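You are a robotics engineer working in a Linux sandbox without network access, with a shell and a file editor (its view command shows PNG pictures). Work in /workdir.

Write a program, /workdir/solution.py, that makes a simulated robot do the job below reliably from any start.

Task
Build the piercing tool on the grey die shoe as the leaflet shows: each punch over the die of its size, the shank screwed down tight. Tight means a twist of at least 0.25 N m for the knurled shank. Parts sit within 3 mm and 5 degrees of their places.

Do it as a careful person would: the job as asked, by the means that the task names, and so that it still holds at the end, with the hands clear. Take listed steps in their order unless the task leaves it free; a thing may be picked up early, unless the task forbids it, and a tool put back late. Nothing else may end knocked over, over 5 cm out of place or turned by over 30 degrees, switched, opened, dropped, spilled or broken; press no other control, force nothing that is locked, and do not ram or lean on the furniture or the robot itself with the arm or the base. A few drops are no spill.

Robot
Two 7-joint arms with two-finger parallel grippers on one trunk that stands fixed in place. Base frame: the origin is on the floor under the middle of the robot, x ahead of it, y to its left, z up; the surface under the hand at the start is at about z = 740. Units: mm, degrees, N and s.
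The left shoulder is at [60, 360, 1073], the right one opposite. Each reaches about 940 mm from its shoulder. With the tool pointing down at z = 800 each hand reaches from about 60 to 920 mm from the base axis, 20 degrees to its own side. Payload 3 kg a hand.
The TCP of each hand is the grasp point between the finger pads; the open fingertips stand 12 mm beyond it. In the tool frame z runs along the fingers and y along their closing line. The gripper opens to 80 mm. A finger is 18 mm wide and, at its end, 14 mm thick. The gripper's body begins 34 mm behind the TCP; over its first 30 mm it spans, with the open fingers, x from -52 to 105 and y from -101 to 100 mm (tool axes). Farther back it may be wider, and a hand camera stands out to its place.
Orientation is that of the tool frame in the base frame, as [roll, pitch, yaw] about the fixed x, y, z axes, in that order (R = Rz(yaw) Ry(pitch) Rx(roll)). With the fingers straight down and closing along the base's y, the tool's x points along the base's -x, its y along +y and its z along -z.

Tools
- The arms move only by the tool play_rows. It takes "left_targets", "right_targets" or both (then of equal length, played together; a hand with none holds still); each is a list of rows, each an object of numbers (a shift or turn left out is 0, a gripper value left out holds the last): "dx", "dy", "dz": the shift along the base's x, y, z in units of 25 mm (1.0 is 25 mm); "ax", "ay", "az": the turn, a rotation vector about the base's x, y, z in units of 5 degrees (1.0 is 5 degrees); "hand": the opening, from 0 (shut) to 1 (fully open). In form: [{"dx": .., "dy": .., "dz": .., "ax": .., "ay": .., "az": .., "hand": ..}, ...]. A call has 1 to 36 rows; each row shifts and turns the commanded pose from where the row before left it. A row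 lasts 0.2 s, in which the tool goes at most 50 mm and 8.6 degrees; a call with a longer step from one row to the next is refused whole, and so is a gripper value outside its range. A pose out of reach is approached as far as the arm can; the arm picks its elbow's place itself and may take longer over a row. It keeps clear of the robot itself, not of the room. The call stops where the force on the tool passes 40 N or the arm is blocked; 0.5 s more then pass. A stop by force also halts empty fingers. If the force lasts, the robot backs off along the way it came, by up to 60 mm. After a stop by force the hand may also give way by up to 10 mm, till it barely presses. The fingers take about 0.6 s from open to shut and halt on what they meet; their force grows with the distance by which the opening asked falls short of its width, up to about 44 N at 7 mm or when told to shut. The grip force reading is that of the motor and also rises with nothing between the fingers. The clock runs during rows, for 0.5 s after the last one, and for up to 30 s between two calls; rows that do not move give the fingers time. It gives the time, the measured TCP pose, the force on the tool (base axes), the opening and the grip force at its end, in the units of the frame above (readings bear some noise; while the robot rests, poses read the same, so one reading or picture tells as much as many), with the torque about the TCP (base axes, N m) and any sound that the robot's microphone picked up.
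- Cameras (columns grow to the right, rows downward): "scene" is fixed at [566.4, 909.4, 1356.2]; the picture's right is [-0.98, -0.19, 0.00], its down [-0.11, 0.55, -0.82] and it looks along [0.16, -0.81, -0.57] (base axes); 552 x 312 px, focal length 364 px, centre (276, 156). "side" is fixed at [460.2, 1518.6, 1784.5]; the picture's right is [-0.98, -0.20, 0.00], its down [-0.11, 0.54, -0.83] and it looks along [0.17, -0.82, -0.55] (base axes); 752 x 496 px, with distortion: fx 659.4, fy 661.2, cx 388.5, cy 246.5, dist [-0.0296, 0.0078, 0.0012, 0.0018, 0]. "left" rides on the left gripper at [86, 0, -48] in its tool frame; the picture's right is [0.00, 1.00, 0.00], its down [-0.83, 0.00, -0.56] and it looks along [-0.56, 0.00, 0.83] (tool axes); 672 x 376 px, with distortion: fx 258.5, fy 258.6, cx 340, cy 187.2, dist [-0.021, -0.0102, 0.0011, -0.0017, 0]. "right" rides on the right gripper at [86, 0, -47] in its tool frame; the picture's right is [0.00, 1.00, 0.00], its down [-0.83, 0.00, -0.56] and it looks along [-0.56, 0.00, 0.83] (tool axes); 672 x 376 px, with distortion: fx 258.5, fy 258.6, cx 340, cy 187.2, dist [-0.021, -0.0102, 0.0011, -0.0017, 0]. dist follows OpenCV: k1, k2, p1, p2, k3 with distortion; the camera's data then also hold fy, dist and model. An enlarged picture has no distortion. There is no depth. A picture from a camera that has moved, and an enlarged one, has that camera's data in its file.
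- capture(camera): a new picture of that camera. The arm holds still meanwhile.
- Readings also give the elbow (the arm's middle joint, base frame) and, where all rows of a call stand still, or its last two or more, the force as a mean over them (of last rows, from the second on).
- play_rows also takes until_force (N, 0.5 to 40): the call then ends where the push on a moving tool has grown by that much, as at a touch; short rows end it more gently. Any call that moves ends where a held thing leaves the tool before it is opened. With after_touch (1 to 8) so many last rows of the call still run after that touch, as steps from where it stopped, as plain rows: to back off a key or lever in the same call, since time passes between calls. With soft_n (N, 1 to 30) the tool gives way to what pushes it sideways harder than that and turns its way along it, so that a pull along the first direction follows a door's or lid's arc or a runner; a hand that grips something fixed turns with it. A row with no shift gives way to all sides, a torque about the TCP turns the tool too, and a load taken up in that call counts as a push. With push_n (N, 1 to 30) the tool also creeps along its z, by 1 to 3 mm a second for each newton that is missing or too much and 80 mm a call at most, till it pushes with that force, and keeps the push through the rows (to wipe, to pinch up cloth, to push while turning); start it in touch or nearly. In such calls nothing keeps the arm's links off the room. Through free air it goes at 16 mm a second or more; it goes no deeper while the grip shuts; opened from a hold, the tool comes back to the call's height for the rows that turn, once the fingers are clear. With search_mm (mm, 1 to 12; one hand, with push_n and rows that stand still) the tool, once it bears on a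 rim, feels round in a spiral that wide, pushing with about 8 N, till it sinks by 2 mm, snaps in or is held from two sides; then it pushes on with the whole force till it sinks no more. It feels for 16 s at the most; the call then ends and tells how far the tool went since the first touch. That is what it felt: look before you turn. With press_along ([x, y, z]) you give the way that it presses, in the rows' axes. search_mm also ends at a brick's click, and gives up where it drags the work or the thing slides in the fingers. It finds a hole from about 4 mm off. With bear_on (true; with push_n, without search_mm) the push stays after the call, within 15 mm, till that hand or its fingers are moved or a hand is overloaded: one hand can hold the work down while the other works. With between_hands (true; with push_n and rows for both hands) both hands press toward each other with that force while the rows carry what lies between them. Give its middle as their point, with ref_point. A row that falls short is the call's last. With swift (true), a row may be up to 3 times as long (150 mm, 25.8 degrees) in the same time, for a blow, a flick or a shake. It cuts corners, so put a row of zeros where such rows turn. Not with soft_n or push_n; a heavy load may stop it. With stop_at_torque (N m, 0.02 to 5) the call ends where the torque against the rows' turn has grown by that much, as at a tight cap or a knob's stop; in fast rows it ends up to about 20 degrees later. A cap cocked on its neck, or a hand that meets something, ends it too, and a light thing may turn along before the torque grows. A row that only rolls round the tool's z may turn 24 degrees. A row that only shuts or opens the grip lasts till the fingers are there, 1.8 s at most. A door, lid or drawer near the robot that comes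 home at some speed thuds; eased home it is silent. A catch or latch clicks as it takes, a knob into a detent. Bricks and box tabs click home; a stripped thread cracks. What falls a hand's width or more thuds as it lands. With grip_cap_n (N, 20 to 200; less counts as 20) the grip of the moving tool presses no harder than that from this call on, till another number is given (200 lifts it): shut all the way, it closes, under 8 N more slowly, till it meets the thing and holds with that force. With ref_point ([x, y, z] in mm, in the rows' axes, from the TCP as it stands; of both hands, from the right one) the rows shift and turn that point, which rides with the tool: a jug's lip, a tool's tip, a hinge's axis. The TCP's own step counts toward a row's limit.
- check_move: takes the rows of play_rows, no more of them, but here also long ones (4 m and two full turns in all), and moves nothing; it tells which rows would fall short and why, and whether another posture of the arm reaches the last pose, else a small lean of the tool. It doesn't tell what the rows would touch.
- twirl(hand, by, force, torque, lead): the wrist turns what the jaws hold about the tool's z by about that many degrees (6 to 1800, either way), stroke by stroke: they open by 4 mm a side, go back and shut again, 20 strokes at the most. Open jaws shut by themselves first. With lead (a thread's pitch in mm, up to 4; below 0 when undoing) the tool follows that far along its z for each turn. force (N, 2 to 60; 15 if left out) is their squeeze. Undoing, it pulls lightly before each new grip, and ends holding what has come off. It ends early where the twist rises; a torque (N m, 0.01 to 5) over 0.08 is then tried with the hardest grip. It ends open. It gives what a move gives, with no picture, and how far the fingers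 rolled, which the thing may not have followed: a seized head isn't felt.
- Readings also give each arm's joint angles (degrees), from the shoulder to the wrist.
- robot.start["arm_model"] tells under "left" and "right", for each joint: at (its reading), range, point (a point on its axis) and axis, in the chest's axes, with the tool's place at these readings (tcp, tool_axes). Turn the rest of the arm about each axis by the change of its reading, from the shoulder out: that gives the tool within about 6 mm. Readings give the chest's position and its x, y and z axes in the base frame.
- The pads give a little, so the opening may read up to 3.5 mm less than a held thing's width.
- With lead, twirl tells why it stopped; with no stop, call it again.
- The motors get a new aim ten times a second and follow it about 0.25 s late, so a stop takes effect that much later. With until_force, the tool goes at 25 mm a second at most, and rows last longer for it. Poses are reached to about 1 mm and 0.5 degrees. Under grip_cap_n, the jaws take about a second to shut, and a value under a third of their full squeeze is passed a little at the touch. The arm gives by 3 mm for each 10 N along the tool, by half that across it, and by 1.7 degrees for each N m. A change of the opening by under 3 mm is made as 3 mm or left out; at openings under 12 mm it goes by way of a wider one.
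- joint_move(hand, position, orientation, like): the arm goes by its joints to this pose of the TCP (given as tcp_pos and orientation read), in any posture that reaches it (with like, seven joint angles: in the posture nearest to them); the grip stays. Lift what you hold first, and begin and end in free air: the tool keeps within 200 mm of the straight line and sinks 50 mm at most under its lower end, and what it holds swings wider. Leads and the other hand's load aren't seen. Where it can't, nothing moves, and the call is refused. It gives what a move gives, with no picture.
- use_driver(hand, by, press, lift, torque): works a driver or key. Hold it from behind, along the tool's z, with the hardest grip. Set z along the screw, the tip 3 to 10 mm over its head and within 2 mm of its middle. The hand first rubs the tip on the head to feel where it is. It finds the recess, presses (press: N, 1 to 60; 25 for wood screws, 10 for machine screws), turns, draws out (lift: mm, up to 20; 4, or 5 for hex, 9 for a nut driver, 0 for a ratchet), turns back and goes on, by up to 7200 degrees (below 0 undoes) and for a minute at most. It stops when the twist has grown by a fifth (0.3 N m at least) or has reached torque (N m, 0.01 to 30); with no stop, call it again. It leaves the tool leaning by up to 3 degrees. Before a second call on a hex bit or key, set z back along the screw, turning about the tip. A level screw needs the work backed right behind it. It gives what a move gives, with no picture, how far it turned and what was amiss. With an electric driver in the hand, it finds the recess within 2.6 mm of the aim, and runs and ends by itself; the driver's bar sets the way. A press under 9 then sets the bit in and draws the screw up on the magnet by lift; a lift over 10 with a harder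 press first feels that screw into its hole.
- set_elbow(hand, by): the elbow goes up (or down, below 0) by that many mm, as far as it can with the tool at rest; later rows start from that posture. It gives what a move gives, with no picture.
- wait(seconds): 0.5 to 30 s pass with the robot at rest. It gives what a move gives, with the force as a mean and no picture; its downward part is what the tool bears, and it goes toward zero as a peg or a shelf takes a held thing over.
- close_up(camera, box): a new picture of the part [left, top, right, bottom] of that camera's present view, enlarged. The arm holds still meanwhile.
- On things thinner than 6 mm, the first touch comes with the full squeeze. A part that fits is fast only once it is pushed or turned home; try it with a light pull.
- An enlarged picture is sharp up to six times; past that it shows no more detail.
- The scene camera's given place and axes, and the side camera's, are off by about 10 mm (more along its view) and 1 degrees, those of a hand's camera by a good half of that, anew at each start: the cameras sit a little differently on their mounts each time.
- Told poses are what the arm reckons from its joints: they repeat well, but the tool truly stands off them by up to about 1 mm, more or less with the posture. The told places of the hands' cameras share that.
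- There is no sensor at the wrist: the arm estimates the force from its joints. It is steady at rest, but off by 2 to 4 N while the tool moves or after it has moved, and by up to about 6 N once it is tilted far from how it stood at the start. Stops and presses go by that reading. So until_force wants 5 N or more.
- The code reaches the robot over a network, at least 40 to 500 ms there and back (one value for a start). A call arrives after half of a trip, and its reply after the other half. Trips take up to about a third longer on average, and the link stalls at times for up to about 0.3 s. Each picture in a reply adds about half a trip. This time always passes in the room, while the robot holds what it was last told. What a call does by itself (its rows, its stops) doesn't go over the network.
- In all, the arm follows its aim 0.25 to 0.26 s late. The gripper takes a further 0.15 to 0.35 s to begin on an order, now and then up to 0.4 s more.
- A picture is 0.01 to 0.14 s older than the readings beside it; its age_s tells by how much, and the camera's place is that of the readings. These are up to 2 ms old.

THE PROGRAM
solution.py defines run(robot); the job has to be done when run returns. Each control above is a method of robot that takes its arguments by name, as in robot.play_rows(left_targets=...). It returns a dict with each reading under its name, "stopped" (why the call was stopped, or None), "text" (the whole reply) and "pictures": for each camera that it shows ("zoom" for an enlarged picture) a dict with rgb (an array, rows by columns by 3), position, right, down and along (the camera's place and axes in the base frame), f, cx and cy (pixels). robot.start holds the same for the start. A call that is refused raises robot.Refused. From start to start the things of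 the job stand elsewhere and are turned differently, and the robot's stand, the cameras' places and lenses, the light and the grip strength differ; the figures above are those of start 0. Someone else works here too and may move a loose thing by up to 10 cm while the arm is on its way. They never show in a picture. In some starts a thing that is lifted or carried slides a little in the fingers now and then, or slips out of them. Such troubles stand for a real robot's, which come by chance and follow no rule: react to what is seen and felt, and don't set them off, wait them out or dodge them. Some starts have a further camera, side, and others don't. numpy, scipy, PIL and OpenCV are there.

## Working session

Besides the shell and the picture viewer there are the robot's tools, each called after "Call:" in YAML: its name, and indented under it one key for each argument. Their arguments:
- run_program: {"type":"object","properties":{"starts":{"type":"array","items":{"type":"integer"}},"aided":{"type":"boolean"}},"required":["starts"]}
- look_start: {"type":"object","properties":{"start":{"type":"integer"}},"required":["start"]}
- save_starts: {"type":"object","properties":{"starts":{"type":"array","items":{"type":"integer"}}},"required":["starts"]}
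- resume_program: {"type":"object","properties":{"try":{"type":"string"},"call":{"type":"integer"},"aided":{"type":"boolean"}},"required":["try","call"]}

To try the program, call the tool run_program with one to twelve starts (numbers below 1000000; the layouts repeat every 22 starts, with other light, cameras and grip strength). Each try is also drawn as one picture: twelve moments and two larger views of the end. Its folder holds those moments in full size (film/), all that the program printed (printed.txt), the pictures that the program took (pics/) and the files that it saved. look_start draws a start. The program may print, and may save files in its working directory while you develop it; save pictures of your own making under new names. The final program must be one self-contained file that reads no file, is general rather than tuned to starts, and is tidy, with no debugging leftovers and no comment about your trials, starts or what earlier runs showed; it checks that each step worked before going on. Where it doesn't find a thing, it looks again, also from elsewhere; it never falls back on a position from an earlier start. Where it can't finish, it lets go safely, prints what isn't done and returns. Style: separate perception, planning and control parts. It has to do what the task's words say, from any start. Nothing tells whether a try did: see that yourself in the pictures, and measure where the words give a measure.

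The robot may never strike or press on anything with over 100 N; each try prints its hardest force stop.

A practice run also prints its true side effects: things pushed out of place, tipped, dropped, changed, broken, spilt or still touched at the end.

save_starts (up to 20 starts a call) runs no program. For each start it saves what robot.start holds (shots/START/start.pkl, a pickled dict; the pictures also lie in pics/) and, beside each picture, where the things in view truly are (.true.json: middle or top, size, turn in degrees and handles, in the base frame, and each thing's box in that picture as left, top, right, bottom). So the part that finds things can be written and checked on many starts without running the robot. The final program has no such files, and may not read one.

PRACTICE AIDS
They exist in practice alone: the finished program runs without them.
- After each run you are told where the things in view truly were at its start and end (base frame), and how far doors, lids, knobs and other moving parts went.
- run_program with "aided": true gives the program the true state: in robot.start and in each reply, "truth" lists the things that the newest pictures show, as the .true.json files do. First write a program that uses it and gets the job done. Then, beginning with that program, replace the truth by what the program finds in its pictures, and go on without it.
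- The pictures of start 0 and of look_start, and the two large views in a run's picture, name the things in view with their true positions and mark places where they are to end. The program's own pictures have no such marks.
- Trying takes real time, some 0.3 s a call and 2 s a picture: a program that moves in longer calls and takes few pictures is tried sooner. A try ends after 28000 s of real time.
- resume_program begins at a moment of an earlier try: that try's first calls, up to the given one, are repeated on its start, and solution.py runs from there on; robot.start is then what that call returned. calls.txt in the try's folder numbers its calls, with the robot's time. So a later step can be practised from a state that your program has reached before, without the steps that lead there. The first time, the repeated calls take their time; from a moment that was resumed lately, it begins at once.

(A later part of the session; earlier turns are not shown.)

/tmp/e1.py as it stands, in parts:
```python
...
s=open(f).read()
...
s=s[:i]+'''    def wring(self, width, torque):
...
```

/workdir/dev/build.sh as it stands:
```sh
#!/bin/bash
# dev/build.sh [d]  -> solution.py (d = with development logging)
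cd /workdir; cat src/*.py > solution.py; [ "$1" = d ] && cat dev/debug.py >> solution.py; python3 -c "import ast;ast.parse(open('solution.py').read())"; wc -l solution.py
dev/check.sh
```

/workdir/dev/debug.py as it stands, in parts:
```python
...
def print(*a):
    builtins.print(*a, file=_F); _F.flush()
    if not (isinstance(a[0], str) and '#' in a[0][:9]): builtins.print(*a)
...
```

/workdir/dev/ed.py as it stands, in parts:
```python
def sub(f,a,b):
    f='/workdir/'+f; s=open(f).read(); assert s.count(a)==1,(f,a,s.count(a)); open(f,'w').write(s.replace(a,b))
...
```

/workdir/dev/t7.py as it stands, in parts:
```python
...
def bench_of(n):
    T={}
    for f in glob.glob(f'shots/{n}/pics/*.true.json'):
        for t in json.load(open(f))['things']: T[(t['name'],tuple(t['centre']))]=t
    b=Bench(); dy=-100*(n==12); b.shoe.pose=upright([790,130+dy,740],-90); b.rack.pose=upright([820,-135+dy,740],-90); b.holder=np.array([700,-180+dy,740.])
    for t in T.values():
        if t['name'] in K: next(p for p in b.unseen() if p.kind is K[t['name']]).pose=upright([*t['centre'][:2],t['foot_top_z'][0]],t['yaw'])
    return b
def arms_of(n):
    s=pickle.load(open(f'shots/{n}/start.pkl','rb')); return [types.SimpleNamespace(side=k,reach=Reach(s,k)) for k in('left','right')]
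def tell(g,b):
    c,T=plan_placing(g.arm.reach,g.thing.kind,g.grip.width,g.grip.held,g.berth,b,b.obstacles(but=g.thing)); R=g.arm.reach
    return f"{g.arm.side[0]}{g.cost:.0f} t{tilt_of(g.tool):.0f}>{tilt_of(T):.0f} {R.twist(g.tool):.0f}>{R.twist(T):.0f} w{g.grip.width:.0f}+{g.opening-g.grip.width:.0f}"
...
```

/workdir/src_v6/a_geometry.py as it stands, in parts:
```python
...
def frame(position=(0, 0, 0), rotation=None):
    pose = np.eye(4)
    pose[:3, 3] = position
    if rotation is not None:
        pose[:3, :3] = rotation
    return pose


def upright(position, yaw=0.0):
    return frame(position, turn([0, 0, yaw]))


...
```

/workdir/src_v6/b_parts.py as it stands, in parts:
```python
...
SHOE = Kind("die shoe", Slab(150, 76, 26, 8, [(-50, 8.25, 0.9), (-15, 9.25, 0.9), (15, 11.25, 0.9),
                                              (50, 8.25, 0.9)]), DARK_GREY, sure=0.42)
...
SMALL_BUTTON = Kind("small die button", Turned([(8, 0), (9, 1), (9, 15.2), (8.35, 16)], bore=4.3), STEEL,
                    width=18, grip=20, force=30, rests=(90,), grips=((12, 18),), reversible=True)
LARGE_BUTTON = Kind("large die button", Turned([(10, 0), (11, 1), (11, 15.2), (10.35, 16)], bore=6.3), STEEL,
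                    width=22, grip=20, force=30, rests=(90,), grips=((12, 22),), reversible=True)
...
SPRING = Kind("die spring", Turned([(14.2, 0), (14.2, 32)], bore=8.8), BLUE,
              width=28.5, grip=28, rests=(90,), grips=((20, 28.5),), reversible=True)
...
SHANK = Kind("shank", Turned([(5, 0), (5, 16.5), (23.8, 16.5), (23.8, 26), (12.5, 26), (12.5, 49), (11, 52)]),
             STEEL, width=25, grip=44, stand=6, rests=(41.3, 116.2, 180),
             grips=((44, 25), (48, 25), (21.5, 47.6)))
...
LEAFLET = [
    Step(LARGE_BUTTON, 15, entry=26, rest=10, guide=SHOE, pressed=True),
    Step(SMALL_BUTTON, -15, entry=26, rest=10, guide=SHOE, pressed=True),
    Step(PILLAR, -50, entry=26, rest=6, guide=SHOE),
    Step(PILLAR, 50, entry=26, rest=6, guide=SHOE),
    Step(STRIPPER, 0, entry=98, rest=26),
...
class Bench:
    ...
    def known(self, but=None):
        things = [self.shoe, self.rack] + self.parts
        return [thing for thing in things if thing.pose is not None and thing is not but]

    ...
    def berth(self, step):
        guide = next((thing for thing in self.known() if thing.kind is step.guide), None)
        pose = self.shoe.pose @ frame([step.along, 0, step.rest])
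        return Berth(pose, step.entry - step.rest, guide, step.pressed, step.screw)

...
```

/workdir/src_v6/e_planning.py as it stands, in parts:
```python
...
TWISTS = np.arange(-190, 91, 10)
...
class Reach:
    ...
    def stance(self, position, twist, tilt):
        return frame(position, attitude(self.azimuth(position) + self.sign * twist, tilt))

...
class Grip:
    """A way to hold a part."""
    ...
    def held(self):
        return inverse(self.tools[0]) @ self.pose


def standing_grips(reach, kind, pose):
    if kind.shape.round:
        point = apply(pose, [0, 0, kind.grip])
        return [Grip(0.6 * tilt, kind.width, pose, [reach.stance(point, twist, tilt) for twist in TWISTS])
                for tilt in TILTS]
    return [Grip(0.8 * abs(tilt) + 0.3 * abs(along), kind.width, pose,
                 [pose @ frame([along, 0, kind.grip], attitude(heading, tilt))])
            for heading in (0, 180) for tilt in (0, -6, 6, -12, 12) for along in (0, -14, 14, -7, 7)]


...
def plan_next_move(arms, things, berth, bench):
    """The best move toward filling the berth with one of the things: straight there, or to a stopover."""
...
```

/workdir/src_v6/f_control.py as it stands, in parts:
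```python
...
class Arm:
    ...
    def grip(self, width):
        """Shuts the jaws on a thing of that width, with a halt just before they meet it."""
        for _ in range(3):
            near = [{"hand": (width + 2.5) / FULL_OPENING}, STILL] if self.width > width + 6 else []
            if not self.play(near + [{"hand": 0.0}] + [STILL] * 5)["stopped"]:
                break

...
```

```bash
cd /workdir; cat dev/check.sh; cat dev/lib.py | head -20; dev/build.sh >/dev/null; python3 dev/t7.py 0 1 2 3 4 5 6 7 8 12 > /tmp/before.txt; cat /tmp/before.txt; cat > dev/t30.py <<'E'
exec(open('/workdir/dev/t7.py').read().split("if __name__")[0])
n=4
for kind in (SMALL_BUTTON,LARGE_BUTTON,SPRING,SHANK):
  r=np.linalg.norm(kind.shape.hull[:,:2],axis=1).max()
  for x,y in ((743.62,83.38),(743,82),(750-r,130),(790,60-r),(790,200+r),(830+r,130)):
    b=bench_of(n); arms=arms_of(n)
    step=next(s for s in LEAFLET if s.kind is kind); berth=b.berth(step)
    t=next(t for t in b.known() if t.kind is kind); t.pose=upright([x,y,740],0)
    t0=time.time(); g=plan_next_move(arms,[t],berth,b)
    print(kind.name,x,y,'none' if g.arm is None else tell(g,b)+' STOP'*(g.berth is not berth)+f' held {g.grip.held[:3,3].round(1)}',f'{time.time()-t0:.1f}')
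print(SHOE.shape.hull.min(0),SHOE.shape.hull.max(0))
E
python3 dev/t30.py
```

```text
#!/bin/bash
# imports solution.py in a scratch directory
mkdir -p /tmp/chk && cd /tmp/chk && python3 -c "
import runpy; g = runpy.run_path('/workdir/solution.py'); assert callable(g['run']); print('imports ok')"
import glob,pickle,sys
exec(''.join(open(f).read() for f in sorted(glob.glob('/workdir/src/*.py'))))
np.set_printoptions(suppress=True,linewidth=200,precision=2)
def overlay(view,items,k=2,others=()):
    im=cv2.resize(view.rgb[...,::-1],None,fx=k,fy=k,interpolation=cv2.INTER_CUBIC)
    for shape,pose in items:
        p,n=outline(view,shape,pose,others)
        for u in view.project(apply(pose,p)): cv2.circle(im,tuple(int(round(((c+.5)*k-.5)*16)) for c in u),12,(0,255,0),-1,cv2.LINE_AA,4)
    return im
def tile(ims,cols,out):
    h=max(i.shape[0] for i in ims); w=max(i.shape[1] for i in ims)
    ims=[cv2.copyMakeBorder(i,0,h-i.shape[0],0,w-i.shape[1],0) for i in ims]
    while len(ims)%cols: ims.append(ims[0]*0)
    cv2.imwrite(out,np.vstack([np.hstack(ims[i:i+cols]) for i in range(0,len(ims),cols)]))
import json
def load(path):
    d=json.load(open(path[:-4]+'.json')); d['rgb']=cv2.imread(path)[...,::-1]; return d
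0 l9 t0>0 0>-1 | l9 t0>0 0>-4 | l26 t28>28 -180>-176 | r21 t22>22 -180>-179 | l16 t0>0 -76>-74 | l9 t0>0 40>1 | l22 t0>0 0>4 | l7 t0>0 -81>-73 | r32 t28>28 -180>-177 | r38 t38>38 -180>-185 | l25 t16>16 -180>-113 1.6s
1 l9 t0>0 0>-1 | l9 t0>0 0>-4 | l26 t28>28 -180>-176 | r21 t22>22 -180>-179 | l20 t0>0 -85>-74 | l13 t0>0 -30>1 | l29 t8>8 -130>-176 | l7 t0>0 -85>-73 | r32 t28>28 -180>-177 | r38 t38>38 -180>-185 | l25 t16>16 -180>-113 1.7s
2 l9 t0>0 0>-1 | l9 t0>0 0>-4 | l26 t28>28 -180>-176 | r21 t22>22 -180>-179 | l16 t0>0 -73>-74 | l12 t0>0 -40>1 | l25 t0>0 0>4 | l7 t0>0 -95>-73 | r32 t28>28 -180>-177 | r38 t38>38 -180>-185 | l25 t16>16 -180>-113 1.6s
3 l9 t0>0 0>-1 | l9 t0>0 10>-4 | l26 t28>28 -180>-176 | r21 t22>22 -180>-179 | l16 t0>0 -68>-74 | l9 t0>0 0>1 | l27 t22>22 -180>-176 | l7 t0>0 -110>-73 | r32 t28>28 -180>-177 | r38 t38>38 -180>-185 | l25 t16>16 -180>-113 1.5s
4 l9 t0>0 20>-1 | l9 t0>0 0>-4 | l26 t28>28 -180>-176 | r21 t22>22 -180>-179 | l17 t0>0 -117>-74 | l17 t0>0 0>1 | l27 t22>22 -180>-176 | l7 t0>0 -86>-73 | r32 t28>28 -180>-177 | r38 t38>38 -180>-185 | l25 t16>16 -180>-113 1.5s
5 l9 t0>0 0>-1 | l9 t0>0 0>-4 | l26 t28>28 -180>-176 | r21 t22>22 -180>-179 | l16 t0>0 -86>-74 | l9 t0>0 0>1 | l9 t0>0 0>4 | l6 t0>0 -47>-73 | r32 t28>28 -180>-177 | r38 t38>38 -180>-185 | l25 t16>16 -180>-113 1.4s
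6 r55 t43>43 -170>-177 | l9 t0>0 0>-4 | l26 t28>28 -180>-176 | r21 t22>22 -180>-179 | l16 t0>0 -75>-74 | l11 t0>0 0>1 | l18 t0>0 10>4 | l7 t0>0 -86>-73 | r32 t28>28 -180>-177 | r38 t38>38 -180>-185 | l25 t16>16 -180>-113 2.4s
7 l9 t0>0 0>-1 | l20 t8>8 -140>-174 | l26 t28>28 -180>-176 | r21 t22>22 -180>-179 | l16 t0>0 -82>-74 | l9 t0>0 30>1 | l27 t22>22 -180>-176 | l7 t0>0 -114>-73 | r32 t28>28 -180>-177 | r38 t38>38 -180>-185 | l25 t16>16 -180>-113 1.4s
8 l9 t0>0 0>-1 | l9 t0>0 0>-4 | l26 t28>28 -180>-176 | r21 t22>22 -180>-179 | l16 t0>0 -81>-74 | l9 t0>0 0>1 | l27 t22>22 -180>-176 | l7 t0>0 -110>-73 | r32 t28>28 -180>-177 | r38 t38>38 -180>-185 | l25 t16>16 -180>-113 1.5s
12 l18 t8>8 -170>-175 | l18 t8>8 -170>-177 | r24 t22>22 -180>-179 | r10 t8>8 -170>-175 | l30 t0>0 -72>-67 | l30 t16>16 -150>-183 | l36 t38>38 -180>-179 | l19 t0>0 -65>-67 | r27 t16>16 -180>-183 | r31 t16>16 -180>-191 | r47 t33>33 -180>-192 1.2s
small die button 743.62 83.38 none 7.2
small die button 743 82 none 7.1
small die button 741.0 130 l29 t0>0 20>-4 w18+14 held [ 0.  0. 20.] 0.5
small die button 790 51.0 none 6.5
small die button 790 209.0 none 4.3
small die button 839.0 130 none 2.4
large die button 743.62 83.38 none 7.8
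large die button 743 82 none 7.6
large die button 739.0 130 l16 t0>0 20>-1 w22+14 held [ 0.  0. 20.] 0.3
large die button 790 49.0 none 6.5
large die button 790 211.0 none 4.1
large die button 841.0 130 l91 t8>8 -160>-171 w22+14 held [-2.8  0.  19.8] 0.5
die spring 743.62 83.38 none 8.1
die spring 743 82 none 9.2
die spring 735.8 130 l6 t0>0 20>1 w28+14 held [ 0.  0. 28.] 0.2
die spring 790 45.8 none 8.5
die spring 790 214.2 none 5.6
die spring 844.2 130 l23 t16>16 -160>-179 w28+14 held [-7.7  0.  26.9] 0.2
shank 743.62 83.38 l6 t0>0 0>37 w25+14 held [ 0.  0. 44.] 0.2
shank 743 82 l6 t0>0 0>37 w25+14 held [ 0.  0. 44.] 0.2
shank 726.2 130 l3 t0>0 20>37 w25+14 held [ 0.  0. 44.] 0.1
shank 790 36.199999999999996 l19 t8>8 -170>-103 w25+14 held [-6.1  0.  43.6] 0.2
shank 790 223.8 l4 t0>0 -80>37 w25+14 held [ 0.  0. 44.] 0.1
shank 853.8 130 l23 t16>16 -170>-113 w25+14 held [-12.1   0.   42.3] 0.1
[-75.  -38.    0.3] [75.  38.  26.3]
```

```bash
cd /workdir; python3 - <<'E'
exec(open('/workdir/dev/ed.py').read())
sub('src/e_planning.py','''        return [Grip(0.6 * tilt, kind.width, pose, [reach.stance(point, twist, tilt) for twist in TWISTS])
                for tilt in TILTS]
''','''        return [Grip(0.6 * tilt + 15 * abs(aside), kind.width, pose,
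                     [reach.stance(point, twist, tilt) @ frame([aside, 0, 0]) for twist in TWISTS])
                for tilt in TILTS for aside in (0, -4, 4)]
''')
E
sed -i 's/((743.62,83.38),(743,82),(750-r,130),(790,60-r),(790,200+r),(830+r,130))/((752.6-r,83.38),(752-r,130),(790,55-r),(790,205+r),(828+r,130))/' dev/t30.py
python3 dev/t7.py 0 1 2 3 4 5 6 7 8 12 > /tmp/after.txt; diff <(sed 's/ [0-9.]*s$//' /tmp/before.txt) <(sed 's/ [0-9.]*s$//' /tmp/after.txt); awk '{print $NF}' /tmp/after.txt | xargs; python3 dev/t30.py
```

```text
2.5s 2.6s 2.8s 2.7s 2.5s 2.3s 3.4s 2.4s 2.4s 2.0s
small die button 743.6 83.38 l79 t0>0 20>-4 w18+14 held [-4.  0. 20.] 2.1
small die button 743.0 130 l76 t0>0 20>-4 w18+14 held [-4.  0. 20.] 2.1
small die button 790 46.0 none 20.8
small die button 790 214.0 none 14.6
small die button 837.0 130 l121 t8>8 -160>-174 w18+14 held [-6.8  0.  19.8] 1.3
large die button 741.6 83.38 l75 t0>0 20>-1 w22+14 held [-4.  0. 20.] 2.3
large die button 741.0 130 l30 t0>0 20>-1 w22+14 held [ 0.  0. 20.] 0.8
large die button 790 44.0 none 21.5
large die button 790 216.0 l44 t0>0 -80>-1 w22+14 held [ 0.  0. 20.] 0.9
large die button 839.0 130 l113 t8>8 -160>-171 w22+14 held [-6.8  0.  19.8] 1.3
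die spring 738.4 83.38 l10 t0>0 20>1 w28+14 held [ 0.  0. 28.] 0.4
die spring 737.8 130 l8 t0>0 20>1 w28+14 held [ 0.  0. 28.] 0.3
die spring 790 40.8 l30 t0>0 -70>1 w28+14 held [ 0.  0. 28.] 0.9
die spring 790 219.2 l9 t0>0 -80>1 w28+14 held [ 0.  0. 28.] 0.3
die spring 842.2 130 l26 t16>16 -160>-179 w28+14 held [-7.7  0.  26.9] 0.3
shank 728.8000000000001 83.38 l3 t0>0 20>37 w25+14 held [ 0.  0. 44.] 0.2
shank 728.2 130 l3 t0>0 20>37 w25+14 held [ 0.  0. 44.] 0.2
shank 790 31.199999999999996 l19 t8>8 -170>-103 w25+14 held [-6.1  0.  43.6] 0.2
shank 790 228.8 l3 t0>0 -80>37 w25+14 held [ 0.  0. 44.] 0.2
shank 851.8 130 l23 t16>16 -170>-113 w25+14 held [-12.1   0.   42.3] 0.2
[-75.  -38.    0.3] [75.  38.  26.3]
```

```bash
cd /workdir; cat dev/exp.sh; cat dev/x_go1.py; grep -n "RECOVER\|Trying" runs/061_start4/log.txt | head -8; grep -n "def look_again" -A22 src/d_finding.py
```

```text
#!/bin/bash
# dev/exp.sh RUN CALL file.py -> solution.py = src + debug + state of that try at that call + experiment's trial(job, robot)
cd /workdir; cat src/*.py dev/debug.py > solution.py
python3 - "$1" "$2" >> solution.py <<'P'
import pickle,sys,base64,zlib
start,S=pickle.load(open(f'runs/{sys.argv[1]}/states.pkl','rb')); n=int(sys.argv[2])
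print(f"CALL={n}\nSTATE={base64.b64encode(zlib.compress(pickle.dumps((start,S[min(n,max(S))],[next((S[k]['parts'][i][0] for k in sorted(S,reverse=True) if k<=n and S[k]['parts'][i][0] is not None),None) for i in range(11)]))))!r}")
P
cat dev/exp_head.py "$3" >> solution.py; python3 -c "import ast;ast.parse(open('solution.py').read())"
dev/check.sh
def trial(job, spy):
    go_on(job, 1)
    tr(spy, 'spring', 'pillar', 'button', 'punch', 'shank', 'plate')
161:Trying again to fit the small die button: dropped.
170: 270.5 #141 RECOVER small die button 0.00 [631.95  85.7  748.14] b-116 l0 err[0.95 0.7  0.14] tilt0
180:Trying again to fit the small die button: the left arm was stopped: stopped in row 7 (left hand): the held thing left the tool; the commanded pose is now the measured one.
195: 307.7 #164 RECOVER small die button 0.00 [743.82  83.43 748.14] b-110 l0 err[0.82 1.43 0.14] tilt0
196:Trying again to fit the small die button: no hand can take the small die button.
203: 328.9 #170 RECOVER small die button 0.00 [743.82  83.46 748.14] b-146 l0 err[0.82 1.46 0.14] tilt0
204:Trying again to fit the small die button: no hand can take the small die button.
211: 350.2 #176 RECOVER small die button 0.00 [744.    83.35 748.14] b176 l0 err[1.   1.35 0.14] tilt0
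211:def look_again(eye, thing, reach, others):
212-    """The exact pose of a thing that rests within the reach of where it was seen, or None."""
213-    kind = thing.kind
214-    view = eye.close(kind.shape, thing.pose, reach + 6)
215-    match = fit_either_way(view, kind, thing.pose, reach, others)
216-    point = [0, 0, kind.shape.height * (1 if stands(thing.pose) else 0.5)]
217-    pose = grounded(view, match.pose, thing.pose, point)
218-    return pose if match.score > kind.sure and gap_between(pose, thing.pose)[1] < 7 else None
219-
220-
221-def offset_of_mouth(eye, berth, hold, bench):
222-    """How far the hole of a berth is seen beside the place where it was thought to be."""
223-    guide = berth.guide
224-    view = eye.close(guide.kind.shape, guide.pose, 6)
225-    match = find_guide(view, guide, bench.screens(but=guide) + [Body(hold.kind.shape.solids, view.tool @ hold.pose)])
226-    if match.score < guide.kind.sure:
227-        return np.zeros(3)
228-    hole = apply(inverse(guide.pose), berth.mouth)
229-    return apply(grounded(view, match.pose, guide.pose, hole), hole) - berth.mouth
230-
231-
232-def look_in_rack(eye, bench, view):
233-    """Notes which of the pillars and punches stands in each slot of the rack."""
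```

```bash
cd /workdir; cat dev/exp_head.py; dev/exp.sh 061_start4 164 dev/x_go1.py; sed -n 176,196p runs/061_start4/log.txt | cut -c1-170
```

```text
import base64, zlib
def restore(robot):
    start, st, FORMER = pickle.loads(zlib.decompress(base64.b64decode(STATE)))
    for p in start['pictures'].values(): p['rgb'] = np.full((376, 672, 3), 100, np.uint8)
    spy = _Spy(robot); spy.start = start; DBG['n'] = CALL
    job = Job(spy); b = job.bench
    for t, (pose, fitted) in zip(b.parts, st['parts']): t.pose, t.fitted = pose, fitted
    b.shoe.pose, b.rack.pose, b.holder = st['shoe'], st['rack'], st['holder']
    if b.holder is not None and b.holder.ndim == 2: b.holder = b.holder[:3, 3] - UP * SHANK.stand
    for t, (former, trace) in zip(b.parts, st.get('lost', [])): t.former, t.trace = former, trace
    for e in job.eyes.values(): e.mount, e.wood, e.on_tool = st['eyes'][e.side]
    job.to_do = job.to_do[-st['todo']:]
    job.arms['left'].play([STILL])
    for t, former in zip(b.parts, FORMER):
        if t.pose is None and t.former is None:
            arm = min(job.arms.values(), key=lambda a: a.width); t.former, t.trace = former, arm.pose[:3, 3]
    return job, spy
def go_on(job, count=99):
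    try:
        for step in LEAFLET[12 - len(job.to_do):][:count]: job.persist(job.fit, step)
        if count == 99: job.persist(job.tighten); job.clear()
    except Trouble as t: print('STOPPED', t)
def tr(spy, *names, cam='left'):
    r = spy.capture(camera=cam)
    print('    ', [(t['name'][-11:], t['centre'], t['yaw'], t['tilt']) for t in r['truth'] if any(n in t['name'] for n in names)])
def say(tag, arm): print(tag, _t(), _st(arm), 'g', arm.reading('grip_force'))
def part(job, kind, i=0): return [t for t in job.bench.parts if t.kind is kind][i]
def run(robot):
    try: trial(*restore(robot))
    finally:
        pickle.dump(LOG, open('log.pkl', 'wb')); pickle.dump((DBG.get('start'), STATES), open('states.pkl', 'wb'))
imports ok
 285.4 #146   grip l [631.7  85.9 759.7] h-26 t-0.3 r0.1 F[-0.1 -0.9  1. ] w17.2 22.6 M [ 0.09 -0.08  0.09]
 285.4 #147   fit small die button 0.72 n90 [630.8   86.47 740.65] d[-0.9   0.94  0.51] y79.4 l0.2 err[-0.19  1.45  0.65] tilt1
 285.4 #147   took l [631.7  85.9 759.7] h-26 t-0.3 r0.1 F[-0.1 -0.9  1. ] w17.2 grip 22.6 held [ 0.25 -0.13 19.35]
 287.8 #149   ! ['heard: thud', 'stopped in row 7 (left hand): the held thing left the tool; the commanded pose is now the measured one']
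Trying again to fit the small die button: the left arm was stopped: stopped in row 7 (left hand): the held thing left the tool; the commanded pose is now the measured one
 292.2 #150   travel l [ 606.5  117.7 1000.2] h-0 t0.1 r0.2 F[-0.2  0.2 -0.6] w80.0 [ 17  13   8 113  -2  55  25]
 292.2 #153   lead ['0.01 [645.7   83.23 748.14] b139 l0', '0.01 [613.53  66.01 748.15] b-130 l0']
 292.2 #153   lead small die button 0.01 n0 [645.71  83.22 740.14] d[0. 0. 0.] y79.4 l0.1 err[-97.3    1.23   0.14] tilt0
 296.0 #154   travel l [ 569.5  117.  1039.9] h0 t-0.2 r-0.2 F[ 0.8 -0.4 -0.7] w80.0 [ 17   5   9 118  -1  58  26]
 296.0 #157   lead ['0.02 [645.67  82.55 748.14] b-143 l0', '0.01 [644.82  66.45 748.15] b50 l0']
 296.0 #157   lead small die button 0.02 n0 [645.71  82.59 740.14] d[0. 0. 0.] y79.4 l0.4 err[-97.33   0.55   0.14] tilt0
 300.3 #158   travel l [699.9 100.6 999.4] h0 t0.0 r-0.1 F[-1.  -0.2 -1.4] w80.0 [16 29  7 89 -4 62 24]
 300.3 #161   lead ['0.32 [744.07  83.38 748.17] b-161 l1', '0.16 [736.83  84.32 748.04] b-43 l0']
 300.3 #161   lead small die button 0.32 n0 [744.14  83.41 740.18] d[0. 0. 0.] y-0.0 l0.6 err[1.07 1.38 0.17] tilt0
 300.3 #162   lead ['0.02 [623.69  82.91 748.16] b147 l0', '0.01 [650.25  67.97 748.14] b15 l0']
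 300.3 #162   lead small die button 0.02 n0 [623.71  82.9  740.16] d[0. 0. 0.] y79.4 l0.1 err[-119.31    0.91    0.16] tilt0
 307.7 #163   travel l [741.1 113.  838.7] h-82 t-11.9 r0.2 F[ 0.5 -0.8 -0.6] w80.0 [ -1  48  23  88  -9  42 -61]
 307.7 #164   follow apart 44 0.39 [743.82  83.43 747.96] b-72 l1 
 307.7 #164   follow small die button 0.39 n0 [743.8   83.51 739.96] d[-0.35  0.1  -0.22] y0.6 l0.5 err[ 0.82  1.43 -0.04] tilt0
 307.7 #164 RECOVER small die button 0.00 [743.82  83.43 748.14] b-110 l0 err[0.82 1.43 0.14] tilt0
Trying again to fit the small die button: no hand can take the small die button.
```

Call:
resume_program:
  try: "061_start4"
  call: 164
  aided: true

```text
start 4: the program ran to its end; ended at 397 s after 46 calls; force stops 0; side effects: none; picture: runs/062_start4/film.png
truly, at the start (base frame, mm): stripper plate middle [671.0, 412.0, 747.0], turned -111.0 degrees; top plate middle [766.0, 322.0, 748.0], turned -89.0 degrees; guide pillar middle [820.0, -60.0, 790.0], turned -90.0 degrees; small die button middle [631.0, 78.0, 748.0], turned -90.0 degrees; blue die spring middle [848.0, 302.0, 756.0], turned -108.0 degrees; small punch middle [820.0, -160.0, 777.0], turned -90.0 degrees; guide pillar middle [820.0, -110.0, 790.0], turned -90.0 degrees; large die button middle [724.0, 26.0, 748.0], turned -95.0 degrees; blue die spring middle [857.0, 429.0, 756.0], turned -112.0 degrees; large punch middle [820.0, -210.0, 777.0], turned -90.0 degrees; knurled shank middle [700.0, -180.0, 772.0], turned -90.0 degrees
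truly, at the end (base frame, mm): stripper plate middle [671.0, 412.0, 747.0], turned -111.0 degrees; top plate middle [766.0, 322.0, 748.0], turned -89.0 degrees; guide pillar middle [820.0, -60.0, 790.0], turned -90.0 degrees; small die button middle [790.0, 144.0, 758.0], turned -128.0 degrees; blue die spring middle [848.0, 302.0, 756.0], turned -108.0 degrees; small punch middle [820.0, -160.0, 777.0], turned -90.0 degrees; guide pillar middle [820.0, -110.0, 790.0], turned -90.0 degrees; large die button middle [790.0, 115.0, 758.0], turned -108.0 degrees; blue die spring middle [857.0, 429.0, 756.0], turned -112.0 degrees; large punch middle [820.0, -210.0, 777.0], turned -90.0 degrees; knurled shank middle [700.0, -180.0, 772.0], turned -90.0 degrees; leaflet middle [1097.0, 52.0, 873.0], turned -96.0 degrees
     [('ipper plate', [671.0, 412.0, 747.0], -111.0, 0), ('top plate', [766.0, 322.0, 748.0], -89.0, 0), ('uide pillar', [820.0, -60.0, 790.0], -90.0, 0), (' die button', [790.0, 144.0, 758.0], -128.0, 0), (' die spring', [848.0, 302.0, 756.0], -108.0, 0), ('small punch', [820.0, -160.0, 777.0], -90.0, 0), ('uide pillar', [820.0, -110.0, 790.0], -90.0, 0), (' die button', [790.0, 115.0, 758.0], -108.0, 0), (' die spring', [857.0, 429.0, 756.0], -112.0, 0), ('large punch', [820.0, -210.0, 777.0], -90.0, 0), ('urled shank', [700.0, -180.0, 772.0], -90.0, 0)]
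```

```bash
cd /workdir; cp -r src src_v7; dev/build.sh d; awk 'length>120' src/*.py | wc -l
```

```text
2180 solution.py
imports ok
0
```

Call:
run_program:
  starts: [20,21,32,33,35,36,37,38,39,40,41,144]

```text
start 20: the program ran to its end; ended at 766 s after 441 calls; force stops 0; side effects: none; picture: runs/063_start20/film.png
truly, at the start (base frame, mm): stripper plate middle [630.0, 333.0, 747.0], turned -59.0 degrees; top plate middle [756.0, 418.0, 748.0], turned -78.0 degrees; guide pillar middle [820.0, -60.0, 790.0], turned -90.0 degrees; small die button middle [697.0, -93.0, 748.0], turned -114.0 degrees; blue die spring middle [805.0, 279.0, 756.0], turned -78.0 degrees; small punch middle [820.0, -160.0, 777.0], turned -90.0 degrees; guide pillar middle [820.0, -110.0, 790.0], turned -90.0 degrees; large die button middle [757.0, -61.0, 748.0], turned -83.0 degrees; blue die spring middle [727.0, 301.0, 756.0], turned -115.0 degrees; large punch middle [820.0, -210.0, 777.0], turned -90.0 degrees; knurled shank middle [700.0, -180.0, 772.0], turned -90.0 degrees
truly, at the end (base frame, mm): stripper plate middle [790.0, 129.0, 773.0], turned -91.0 degrees; top plate middle [790.0, 129.0, 820.0], turned -92.0 degrees; guide pillar middle [791.0, 180.0, 792.0], turned -70.0 degrees; small die button middle [790.0, 145.0, 758.0], turned -98.0 degrees; blue die spring middle [791.0, 179.0, 796.0], turned -123.0 degrees; small punch middle [791.0, 145.0, 804.0], turned -66.0 degrees; guide pillar middle [789.0, 79.0, 792.0], turned -76.0 degrees; large die button middle [790.0, 115.0, 758.0], turned -61.0 degrees; blue die spring middle [789.0, 79.0, 796.0], turned -149.0 degrees; large punch middle [789.0, 114.0, 804.0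], turned -74.0 degrees; knurled shank middle [790.0, 129.0, 847.0], turned -25.0 degrees
The shank is tightened with 0.56 N m.
The piercing tool is built and its shank is tight.

start 21: the program ran to its end; ended at 837 s after 438 calls; force stops 1, the hardest at 40 N; side effects: none; picture: runs/063_start21/film.png
truly, at the start (base frame, mm): stripper plate middle [638.0, 306.0, 747.0], turned -65.0 degrees; top plate middle [778.0, 406.0, 748.0], turned -69.0 degrees; guide pillar middle [820.0, -60.0, 790.0], turned -90.0 degrees; small die button middle [774.0, -79.0, 748.0], turned -124.0 degrees; blue die spring middle [747.0, 271.0, 756.0], turned -99.0 degrees; small punch middle [820.0, -160.0, 777.0], turned -90.0 degrees; guide pillar middle [820.0, -110.0, 790.0], turned -90.0 degrees; large die button middle [605.0, -98.0, 748.0], turned -86.0 degrees; blue die spring middle [861.0, 338.0, 756.0], turned -113.0 degrees; large punch middle [820.0, -210.0, 777.0], turned -90.0 degrees; knurled shank middle [700.0, -180.0, 772.0], turned -90.0 degrees
truly, at the end (base frame, mm): stripper plate middle [790.0, 130.0, 773.0], turned -91.0 degrees; top plate middle [790.0, 130.0, 820.0], turned -92.0 degrees; guide pillar middle [791.0, 180.0, 792.0], turned -76.0 degrees; small die button middle [790.0, 145.0, 758.0], turned -153.0 degrees; blue die spring middle [789.0, 80.0, 796.0], turned -114.0 degrees; small punch middle [791.0, 145.0, 804.0], turned -67.0 degrees; guide pillar middle [789.0, 80.0, 792.0], turned -78.0 degrees; large die button middle [790.0, 115.0, 758.0], turned -65.0 degrees; blue die spring middle [791.0, 180.0, 796.0], turned -123.0 degrees; large punch middle [789.0, 115.0, 804.0], turned -78.0 degrees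; knurled shank middle [790.0, 130.0, 847.0], turned -31.0 degrees
The shank is tightened with 0.55 N m.
The piercing tool is built and its shank is tight.

start 32: the program ran to its end; ended at 859 s after 439 calls; force stops 0; side effects: none; picture: runs/063_start32/film.png
truly, at the start (base frame, mm): stripper plate middle [655.0, 422.0, 747.0], turned -83.0 degrees; top plate middle [631.0, 231.0, 748.0], turned -105.0 degrees; guide pillar middle [820.0, -60.0, 790.0], turned -90.0 degrees; small die button middle [747.0, -44.0, 748.0], turned -75.0 degrees; blue die spring middle [748.0, 264.0, 756.0], turned -72.0 degrees; small punch middle [820.0, -160.0, 777.0], turned -90.0 degrees; guide pillar middle [820.0, -110.0, 790.0], turned -90.0 degrees; large die button middle [639.0, -126.0, 748.0], turned -110.0 degrees; blue die spring middle [775.0, 433.0, 756.0], turned -108.0 degrees; large punch middle [820.0, -210.0, 777.0], turned -90.0 degrees; knurled shank middle [700.0, -180.0, 772.0], turned -90.0 degrees
truly, at the end (base frame, mm): stripper plate middle [790.0, 129.0, 773.0], turned -91.0 degrees; top plate middle [790.0, 130.0, 820.0], turned -92.0 degrees; guide pillar middle [791.0, 180.0, 792.0], turned -73.0 degrees; small die button middle [790.0, 145.0, 758.0], turned -106.0 degrees; blue die spring middle [789.0, 80.0, 796.0], turned -86.0 degrees; small punch middle [790.0, 145.0, 804.0], turned -61.0 degrees; guide pillar middle [789.0, 80.0, 792.0], turned -76.0 degrees; large die button middle [790.0, 115.0, 758.0], turned -91.0 degrees; blue die spring middle [791.0, 180.0, 796.0], turned -135.0 degrees; large punch middle [789.0, 115.0, 804.0], turned -76.0 degrees; knurled shank middle [790.0, 130.0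, 847.0], turned -27.0 degrees
The shank is tightened with 0.47 N m.
The piercing tool is built and its shank is tight.

start 33: the program ran to its end; ended at 808 s after 441 calls; force stops 0; side effects: none; picture: runs/063_start33/film.png
truly, at the start (base frame, mm): stripper plate middle [632.0, 352.0, 747.0], turned -91.0 degrees; top plate middle [750.0, 369.0, 748.0], turned -110.0 degrees; guide pillar middle [820.0, -60.0, 790.0], turned -90.0 degrees; small die button middle [707.0, 56.0, 748.0], turned -70.0 degrees; blue die spring middle [853.0, 318.0, 756.0], turned -69.0 degrees; small punch middle [820.0, -160.0, 777.0], turned -90.0 degrees; guide pillar middle [820.0, -110.0, 790.0], turned -90.0 degrees; large die button middle [598.0, -2.0, 748.0], turned -104.0 degrees; blue die spring middle [862.0, 389.0, 756.0], turned -109.0 degrees; large punch middle [820.0, -210.0, 777.0], turned -90.0 degrees; knurled shank middle [700.0, -180.0, 772.0], turned -90.0 degrees
truly, at the end (base frame, mm): stripper plate middle [790.0, 130.0, 773.0], turned -91.0 degrees; top plate middle [790.0, 130.0, 820.0], turned -92.0 degrees; guide pillar middle [791.0, 180.0, 792.0], turned -69.0 degrees; small die button middle [790.0, 145.0, 758.0], turned -65.0 degrees; blue die spring middle [789.0, 80.0, 796.0], turned -117.0 degrees; small punch middle [791.0, 145.0, 804.0], turned -65.0 degrees; guide pillar middle [789.0, 80.0, 792.0], turned -76.0 degrees; large die button middle [790.0, 115.0, 758.0], turned -91.0 degrees; blue die spring middle [791.0, 180.0, 796.0], turned -120.0 degrees; large punch middle [789.0, 115.0, 804.0], turned -77.0 degrees; knurled shank middle [790.0, 130.0, 847.0], turned -26.0 degrees
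The shank is tightened with 0.47 N m.
The piercing tool is built and its shank is tight.

start 35: the program ran to its end; ended at 793 s after 444 calls; force stops 0; side effects: none; picture: runs/063_start35/film.png
truly, at the start (base frame, mm): stripper plate middle [624.0, 299.0, 747.0], turned -110.0 degrees; top plate middle [785.0, 361.0, 748.0], turned -96.0 degrees; guide pillar middle [820.0, -60.0, 790.0], turned -90.0 degrees; small die button middle [648.0, -4.0, 748.0], turned -118.0 degrees; blue die spring middle [852.0, 229.0, 756.0], turned -72.0 degrees; small punch middle [820.0, -160.0, 777.0], turned -90.0 degrees; guide pillar middle [820.0, -110.0, 790.0], turned -90.0 degrees; large die button middle [738.0, 26.0, 748.0], turned -72.0 degrees; blue die spring middle [853.0, 412.0, 756.0], turned -59.0 degrees; large punch middle [820.0, -210.0, 777.0], turned -90.0 degrees; knurled shank middle [700.0, -180.0, 772.0], turned -90.0 degrees
truly, at the end (base frame, mm): stripper plate middle [790.0, 129.0, 773.0], turned -91.0 degrees; top plate middle [790.0, 130.0, 820.0], turned -92.0 degrees; guide pillar middle [791.0, 180.0, 792.0], turned -73.0 degrees; small die button middle [790.0, 145.0, 758.0], turned -105.0 degrees; blue die spring middle [791.0, 180.0, 796.0], turned -84.0 degrees; small punch middle [791.0, 145.0, 804.0], turned -63.0 degrees; guide pillar middle [789.0, 80.0, 792.0], turned -78.0 degrees; large die button middle [790.0, 114.0, 758.0], turned -106.0 degrees; blue die spring middle [789.0, 80.0, 796.0], turned -83.0 degrees; large punch middle [789.0, 114.0, 804.0], turned -78.0 degrees; knurled shank middle [790.0, 130.0, 847.0], turned -24.0 degrees
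The shank is tightened with 0.57 N m.
The piercing tool is built and its shank is tight.

start 36: the program ran to its end; ended at 866 s after 468 calls; force stops 0; side effects: none; picture: runs/063_start36/film.png
truly, at the start (base frame, mm): stripper plate middle [646.0, 267.0, 747.0], turned -62.0 degrees; top plate middle [753.0, 298.0, 748.0], turned -101.0 degrees; guide pillar middle [820.0, -60.0, 790.0], turned -90.0 degrees; small die button middle [613.0, 5.0, 748.0], turned -91.0 degrees; blue die spring middle [856.0, 345.0, 756.0], turned -80.0 degrees; small punch middle [820.0, -160.0, 777.0], turned -90.0 degrees; guide pillar middle [820.0, -110.0, 790.0], turned -90.0 degrees; large die button middle [745.0, -30.0, 748.0], turned -76.0 degrees; blue die spring middle [769.0, 432.0, 756.0], turned -115.0 degrees; large punch middle [820.0, -210.0, 777.0], turned -90.0 degrees; knurled shank middle [700.0, -180.0, 772.0], turned -90.0 degrees
truly, at the end (base frame, mm): stripper plate middle [790.0, 130.0, 773.0], turned -91.0 degrees; top plate middle [790.0, 130.0, 820.0], turned -90.0 degrees; guide pillar middle [790.0, 180.0, 792.0], turned -75.0 degrees; small die button middle [790.0, 145.0, 758.0], turned -69.0 degrees; blue die spring middle [791.0, 180.0, 796.0], turned -79.0 degrees; small punch middle [790.0, 145.0, 804.0], turned -38.0 degrees; guide pillar middle [790.0, 80.0, 792.0], turned -79.0 degrees; large die button middle [790.0, 115.0, 758.0], turned -68.0 degrees; blue die spring middle [790.0, 79.0, 796.0], turned -145.0 degrees; large punch middle [790.0, 115.0, 804.0], turned -5.0 degrees; knurled shank middle [790.0, 130.0, 847.0], turned -17.0 degrees
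Trying again to fit the guide pillar: the right arm was stopped: stopped in row 5 (right hand): the held thing left the tool; the commanded pose is now the measured one.
Trying again to fit the small punch: the right arm was stopped: stopped in row 5 (right hand): the held thing left the tool; the commanded pose is now the measured one.
The shank is tightened with 0.51 N m.
The piercing tool is built and its shank is tight.

start 37: the program ran to its end; ended at 967 s after 457 calls; force stops 0; side effects: none; picture: runs/063_start37/film.png
truly, at the start (base frame, mm): stripper plate middle [634.0, 329.0, 747.0], turned -121.0 degrees; top plate middle [779.0, 377.0, 748.0], turned -68.0 degrees; guide pillar middle [820.0, -60.0, 790.0], turned -90.0 degrees; small die button middle [695.0, 64.0, 748.0], turned -107.0 degrees; blue die spring middle [789.0, 266.0, 756.0], turned -119.0 degrees; small punch middle [820.0, -160.0, 777.0], turned -90.0 degrees; guide pillar middle [820.0, -110.0, 790.0], turned -90.0 degrees; large die button middle [611.0, 32.0, 748.0], turned -65.0 degrees; blue die spring middle [862.0, 372.0, 756.0], turned -103.0 degrees; large punch middle [820.0, -210.0, 777.0], turned -90.0 degrees; knurled shank middle [700.0, -180.0, 772.0], turned -90.0 degrees
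truly, at the end (base frame, mm): stripper plate middle [790.0, 130.0, 773.0], turned -91.0 degrees; top plate middle [790.0, 130.0, 820.0], turned -92.0 degrees; guide pillar middle [791.0, 180.0, 792.0], turned -73.0 degrees; small die button middle [790.0, 145.0, 758.0], turned -97.0 degrees; blue die spring middle [789.0, 80.0, 796.0], turned -75.0 degrees; small punch middle [791.0, 145.0, 804.0], turned -68.0 degrees; guide pillar middle [789.0, 80.0, 792.0], turned -76.0 degrees; large die button middle [790.0, 115.0, 758.0], turned -54.0 degrees; blue die spring middle [791.0, 180.0, 796.0], turned -114.0 degrees; large punch middle [789.0, 115.0, 804.0], turned -79.0 degrees; knurled shank middle [790.0, 130.0, 847.0], turned -36.0 degrees; leaflet middle [1001.0, 259.0, 873.0], turned -89.0 degrees
The shank is tightened with 0.75 N m.
The piercing tool is built and its shank is tight.

start 38: the program ran to its end; ended at 862 s after 449 calls; force stops 0; side effects: none; picture: runs/063_start38/film.png
truly, at the start (base frame, mm): stripper plate middle [629.0, 318.0, 747.0], turned -65.0 degrees; top plate middle [754.0, 403.0, 748.0], turned -103.0 degrees; guide pillar middle [820.0, -60.0, 790.0], turned -90.0 degrees; small die button middle [780.0, -44.0, 748.0], turned -112.0 degrees; blue die spring middle [821.0, 280.0, 756.0], turned -104.0 degrees; small punch middle [820.0, -160.0, 777.0], turned -90.0 degrees; guide pillar middle [820.0, -110.0, 790.0], turned -90.0 degrees; large die button middle [723.0, -17.0, 748.0], turned -120.0 degrees; blue die spring middle [832.0, 439.0, 756.0], turned -99.0 degrees; large punch middle [820.0, -210.0, 777.0], turned -90.0 degrees; knurled shank middle [700.0, -180.0, 772.0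], turned -90.0 degrees
truly, at the end (base frame, mm): stripper plate middle [790.0, 130.0, 773.0], turned -91.0 degrees; top plate middle [790.0, 130.0, 820.0], turned -92.0 degrees; guide pillar middle [791.0, 180.0, 792.0], turned -75.0 degrees; small die button middle [790.0, 145.0, 758.0], turned -131.0 degrees; blue die spring middle [791.0, 180.0, 796.0], turned -130.0 degrees; small punch middle [791.0, 145.0, 804.0], turned -67.0 degrees; guide pillar middle [789.0, 80.0, 792.0], turned -82.0 degrees; large die button middle [790.0, 115.0, 758.0], turned -111.0 degrees; blue die spring middle [789.0, 80.0, 796.0], turned -109.0 degrees; large punch middle [789.0, 115.0, 804.0], turned -83.0 degrees; knurled shank middle [790.0, 130.0, 847.0], turned -28.0 degrees
The shank is tightened with 0.51 N m.
The piercing tool is built and its shank is tight.

start 39: the program ran to its end; ended at 891 s after 440 calls; force stops 0; side effects: none; picture: runs/063_start39/film.png
truly, at the start (base frame, mm): stripper plate middle [644.0, 282.0, 747.0], turned -86.0 degrees; top plate middle [725.0, 292.0, 748.0], turned -91.0 degrees; guide pillar middle [820.0, -60.0, 790.0], turned -90.0 degrees; small die button middle [703.0, 36.0, 748.0], turned -62.0 degrees; blue die spring middle [789.0, 327.0, 756.0], turned -72.0 degrees; small punch middle [820.0, -160.0, 777.0], turned -90.0 degrees; guide pillar middle [820.0, -110.0, 790.0], turned -90.0 degrees; large die button middle [749.0, 25.0, 748.0], turned -56.0 degrees; blue die spring middle [815.0, 449.0, 756.0], turned -117.0 degrees; large punch middle [820.0, -210.0, 777.0], turned -90.0 degrees; knurled shank middle [700.0, -180.0, 772.0], turned -90.0 degrees
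truly, at the end (base frame, mm): stripper plate middle [790.0, 130.0, 773.0], turned -91.0 degrees; top plate middle [790.0, 130.0, 820.0], turned -92.0 degrees; guide pillar middle [791.0, 180.0, 792.0], turned -75.0 degrees; small die button middle [790.0, 145.0, 758.0], turned -53.0 degrees; blue die spring middle [789.0, 79.0, 796.0], turned -90.0 degrees; small punch middle [791.0, 145.0, 804.0], turned -65.0 degrees; guide pillar middle [789.0, 80.0, 792.0], turned -75.0 degrees; large die button middle [790.0, 115.0, 758.0], turned 31.0 degrees; blue die spring middle [791.0, 180.0, 796.0], turned -145.0 degrees; large punch middle [789.0, 115.0, 804.0], turned -74.0 degrees; knurled shank middle [790.0, 130.0, 847.0], turned -25.0 degrees
Trying again to fit the guide pillar: the right arm was stopped: stopped in row 3 (right hand): the held thing left the tool; the commanded pose is now the measured one.
The shank is tightened with 0.57 N m.
The piercing tool is built and its shank is tight.

start 40: the program ran to its end; ended at 869 s after 449 calls; force stops 0; side effects: none; picture: runs/063_start40/film.png
truly, at the start (base frame, mm): stripper plate middle [617.0, 267.0, 747.0], turned -80.0 degrees; top plate middle [729.0, 308.0, 748.0], turned -57.0 degrees; guide pillar middle [820.0, -60.0, 790.0], turned -90.0 degrees; small die button middle [604.0, 87.0, 748.0], turned -128.0 degrees; blue die spring middle [842.0, 348.0, 756.0], turned -120.0 degrees; small punch middle [820.0, -160.0, 777.0], turned -90.0 degrees; guide pillar middle [820.0, -110.0, 790.0], turned -90.0 degrees; large die button middle [578.0, -63.0, 748.0], turned -86.0 degrees; blue die spring middle [863.0, 418.0, 756.0], turned -110.0 degrees; large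 punch middle [820.0, -210.0, 777.0], turned -90.0 degrees; knurled shank middle [700.0, -180.0, 772.0], turned -90.0 degrees
truly, at the end (base frame, mm): stripper plate middle [790.0, 130.0, 773.0], turned -91.0 degrees; top plate middle [790.0, 130.0, 820.0], turned -92.0 degrees; guide pillar middle [791.0, 180.0, 792.0], turned -72.0 degrees; small die button middle [790.0, 145.0, 758.0], turned -121.0 degrees; blue die spring middle [789.0, 80.0, 796.0], turned -160.0 degrees; small punch middle [791.0, 145.0, 804.0], turned -69.0 degrees; guide pillar middle [789.0, 80.0, 792.0], turned -77.0 degrees; large die button middle [790.0, 115.0, 758.0], turned -67.0 degrees; blue die spring middle [791.0, 180.0, 796.0], turned -126.0 degrees; large punch middle [789.0, 115.0, 804.0], turned -76.0 degrees; knurled shank middle [790.0, 130.0, 847.0], turned -23.0 degrees
The shank is tightened with 0.53 N m.
The piercing tool is built and its shank is tight.

start 41: the program ran to its end; ended at 790 s after 452 calls; force stops 0; side effects: none; picture: runs/063_start41/film.png
truly, at the start (base frame, mm): stripper plate middle [652.0, 419.0, 747.0], turned -77.0 degrees; top plate middle [734.0, 298.0, 748.0], turned -89.0 degrees; guide pillar middle [820.0, -60.0, 790.0], turned -90.0 degrees; small die button middle [710.0, -36.0, 748.0], turned -85.0 degrees; blue die spring middle [827.0, 227.0, 756.0], turned -117.0 degrees; small punch middle [820.0, -160.0, 777.0], turned -90.0 degrees; guide pillar middle [820.0, -110.0, 790.0], turned -90.0 degrees; large die button middle [640.0, -82.0, 748.0], turned -84.0 degrees; blue die spring middle [814.0, 301.0, 756.0], turned -76.0 degrees; large punch middle [820.0, -210.0, 777.0], turned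 -90.0 degrees; knurled shank middle [700.0, -180.0, 772.0], turned -90.0 degrees
truly, at the end (base frame, mm): stripper plate middle [790.0, 130.0, 773.0], turned -91.0 degrees; top plate middle [790.0, 130.0, 820.0], turned -92.0 degrees; guide pillar middle [791.0, 180.0, 792.0], turned -72.0 degrees; small die button middle [790.0, 145.0, 758.0], turned -73.0 degrees; blue die spring middle [791.0, 180.0, 796.0], turned -168.0 degrees; small punch middle [791.0, 145.0, 804.0], turned -66.0 degrees; guide pillar middle [789.0, 80.0, 792.0], turned -76.0 degrees; large die button middle [790.0, 115.0, 758.0], turned -68.0 degrees; blue die spring middle [789.0, 80.0, 796.0], turned -63.0 degrees; large punch middle [789.0, 115.0, 804.0], turned -77.0 degrees; knurled shank middle [790.0, 130.0, 847.0], turned -21.0 degrees
Trying again to fit the top plate: the top plate is not where it was.
The shank is tightened with 0.57 N m.
The piercing tool is built and its shank is tight.

start 144: the program ran to its end; ended at 808 s after 453 calls; force stops 0; side effects: none; picture: runs/063_start144/film.png
truly, at the start (base frame, mm): stripper plate middle [648.0, 278.0, 747.0], turned -79.0 degrees; top plate middle [754.0, 203.0, 748.0], turned -77.0 degrees; guide pillar middle [820.0, -160.0, 790.0], turned -90.0 degrees; small die button middle [635.0, -11.0, 748.0], turned -123.0 degrees; blue die spring middle [843.0, 183.0, 756.0], turned -64.0 degrees; small punch middle [820.0, -260.0, 777.0], turned -90.0 degrees; guide pillar middle [820.0, -210.0, 790.0], turned -90.0 degrees; large die button middle [644.0, -57.0, 748.0], turned -110.0 degrees; blue die spring middle [921.0, 219.0, 756.0], turned -70.0 degrees; large punch middle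 [820.0, -310.0, 777.0], turned -90.0 degrees; knurled shank middle [700.0, -280.0, 772.0], turned -90.0 degrees
truly, at the end (base frame, mm): stripper plate middle [790.0, 29.0, 773.0], turned -91.0 degrees; top plate middle [790.0, 29.0, 820.0], turned -92.0 degrees; guide pillar middle [789.0, -21.0, 792.0], turned -73.0 degrees; small die button middle [790.0, 45.0, 758.0], turned -123.0 degrees; blue die spring middle [789.0, -21.0, 796.0], turned -113.0 degrees; small punch middle [791.0, 44.0, 804.0], turned -60.0 degrees; guide pillar middle [791.0, 79.0, 792.0], turned -65.0 degrees; large die button middle [790.0, 15.0, 758.0], turned -104.0 degrees; blue die spring middle [791.0, 79.0, 796.0], turned -82.0 degrees; large punch middle [790.0, 14.0, 804.0], turned -57.0 degrees; knurled shank middle [790.0, 29.0, 847.0], turned -83.0 degrees
The shank is tightened with 0.60 N m.
The piercing tool is built and its shank is tight.
```

```bash
cd /workdir; grep -n "!" runs/063_start21/log.txt | cut -c1-220 | head -60; grep -n -i "force" runs/063_start21/calls.txt | grep -i -v "until_force" | head
```

```text
171: 259.6 #141   ! ['stopped in row 5 (left hand): the force on the tool passed its limit at 40 N (the readings are from after the stop); the commanded pose is now the measured one']
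```

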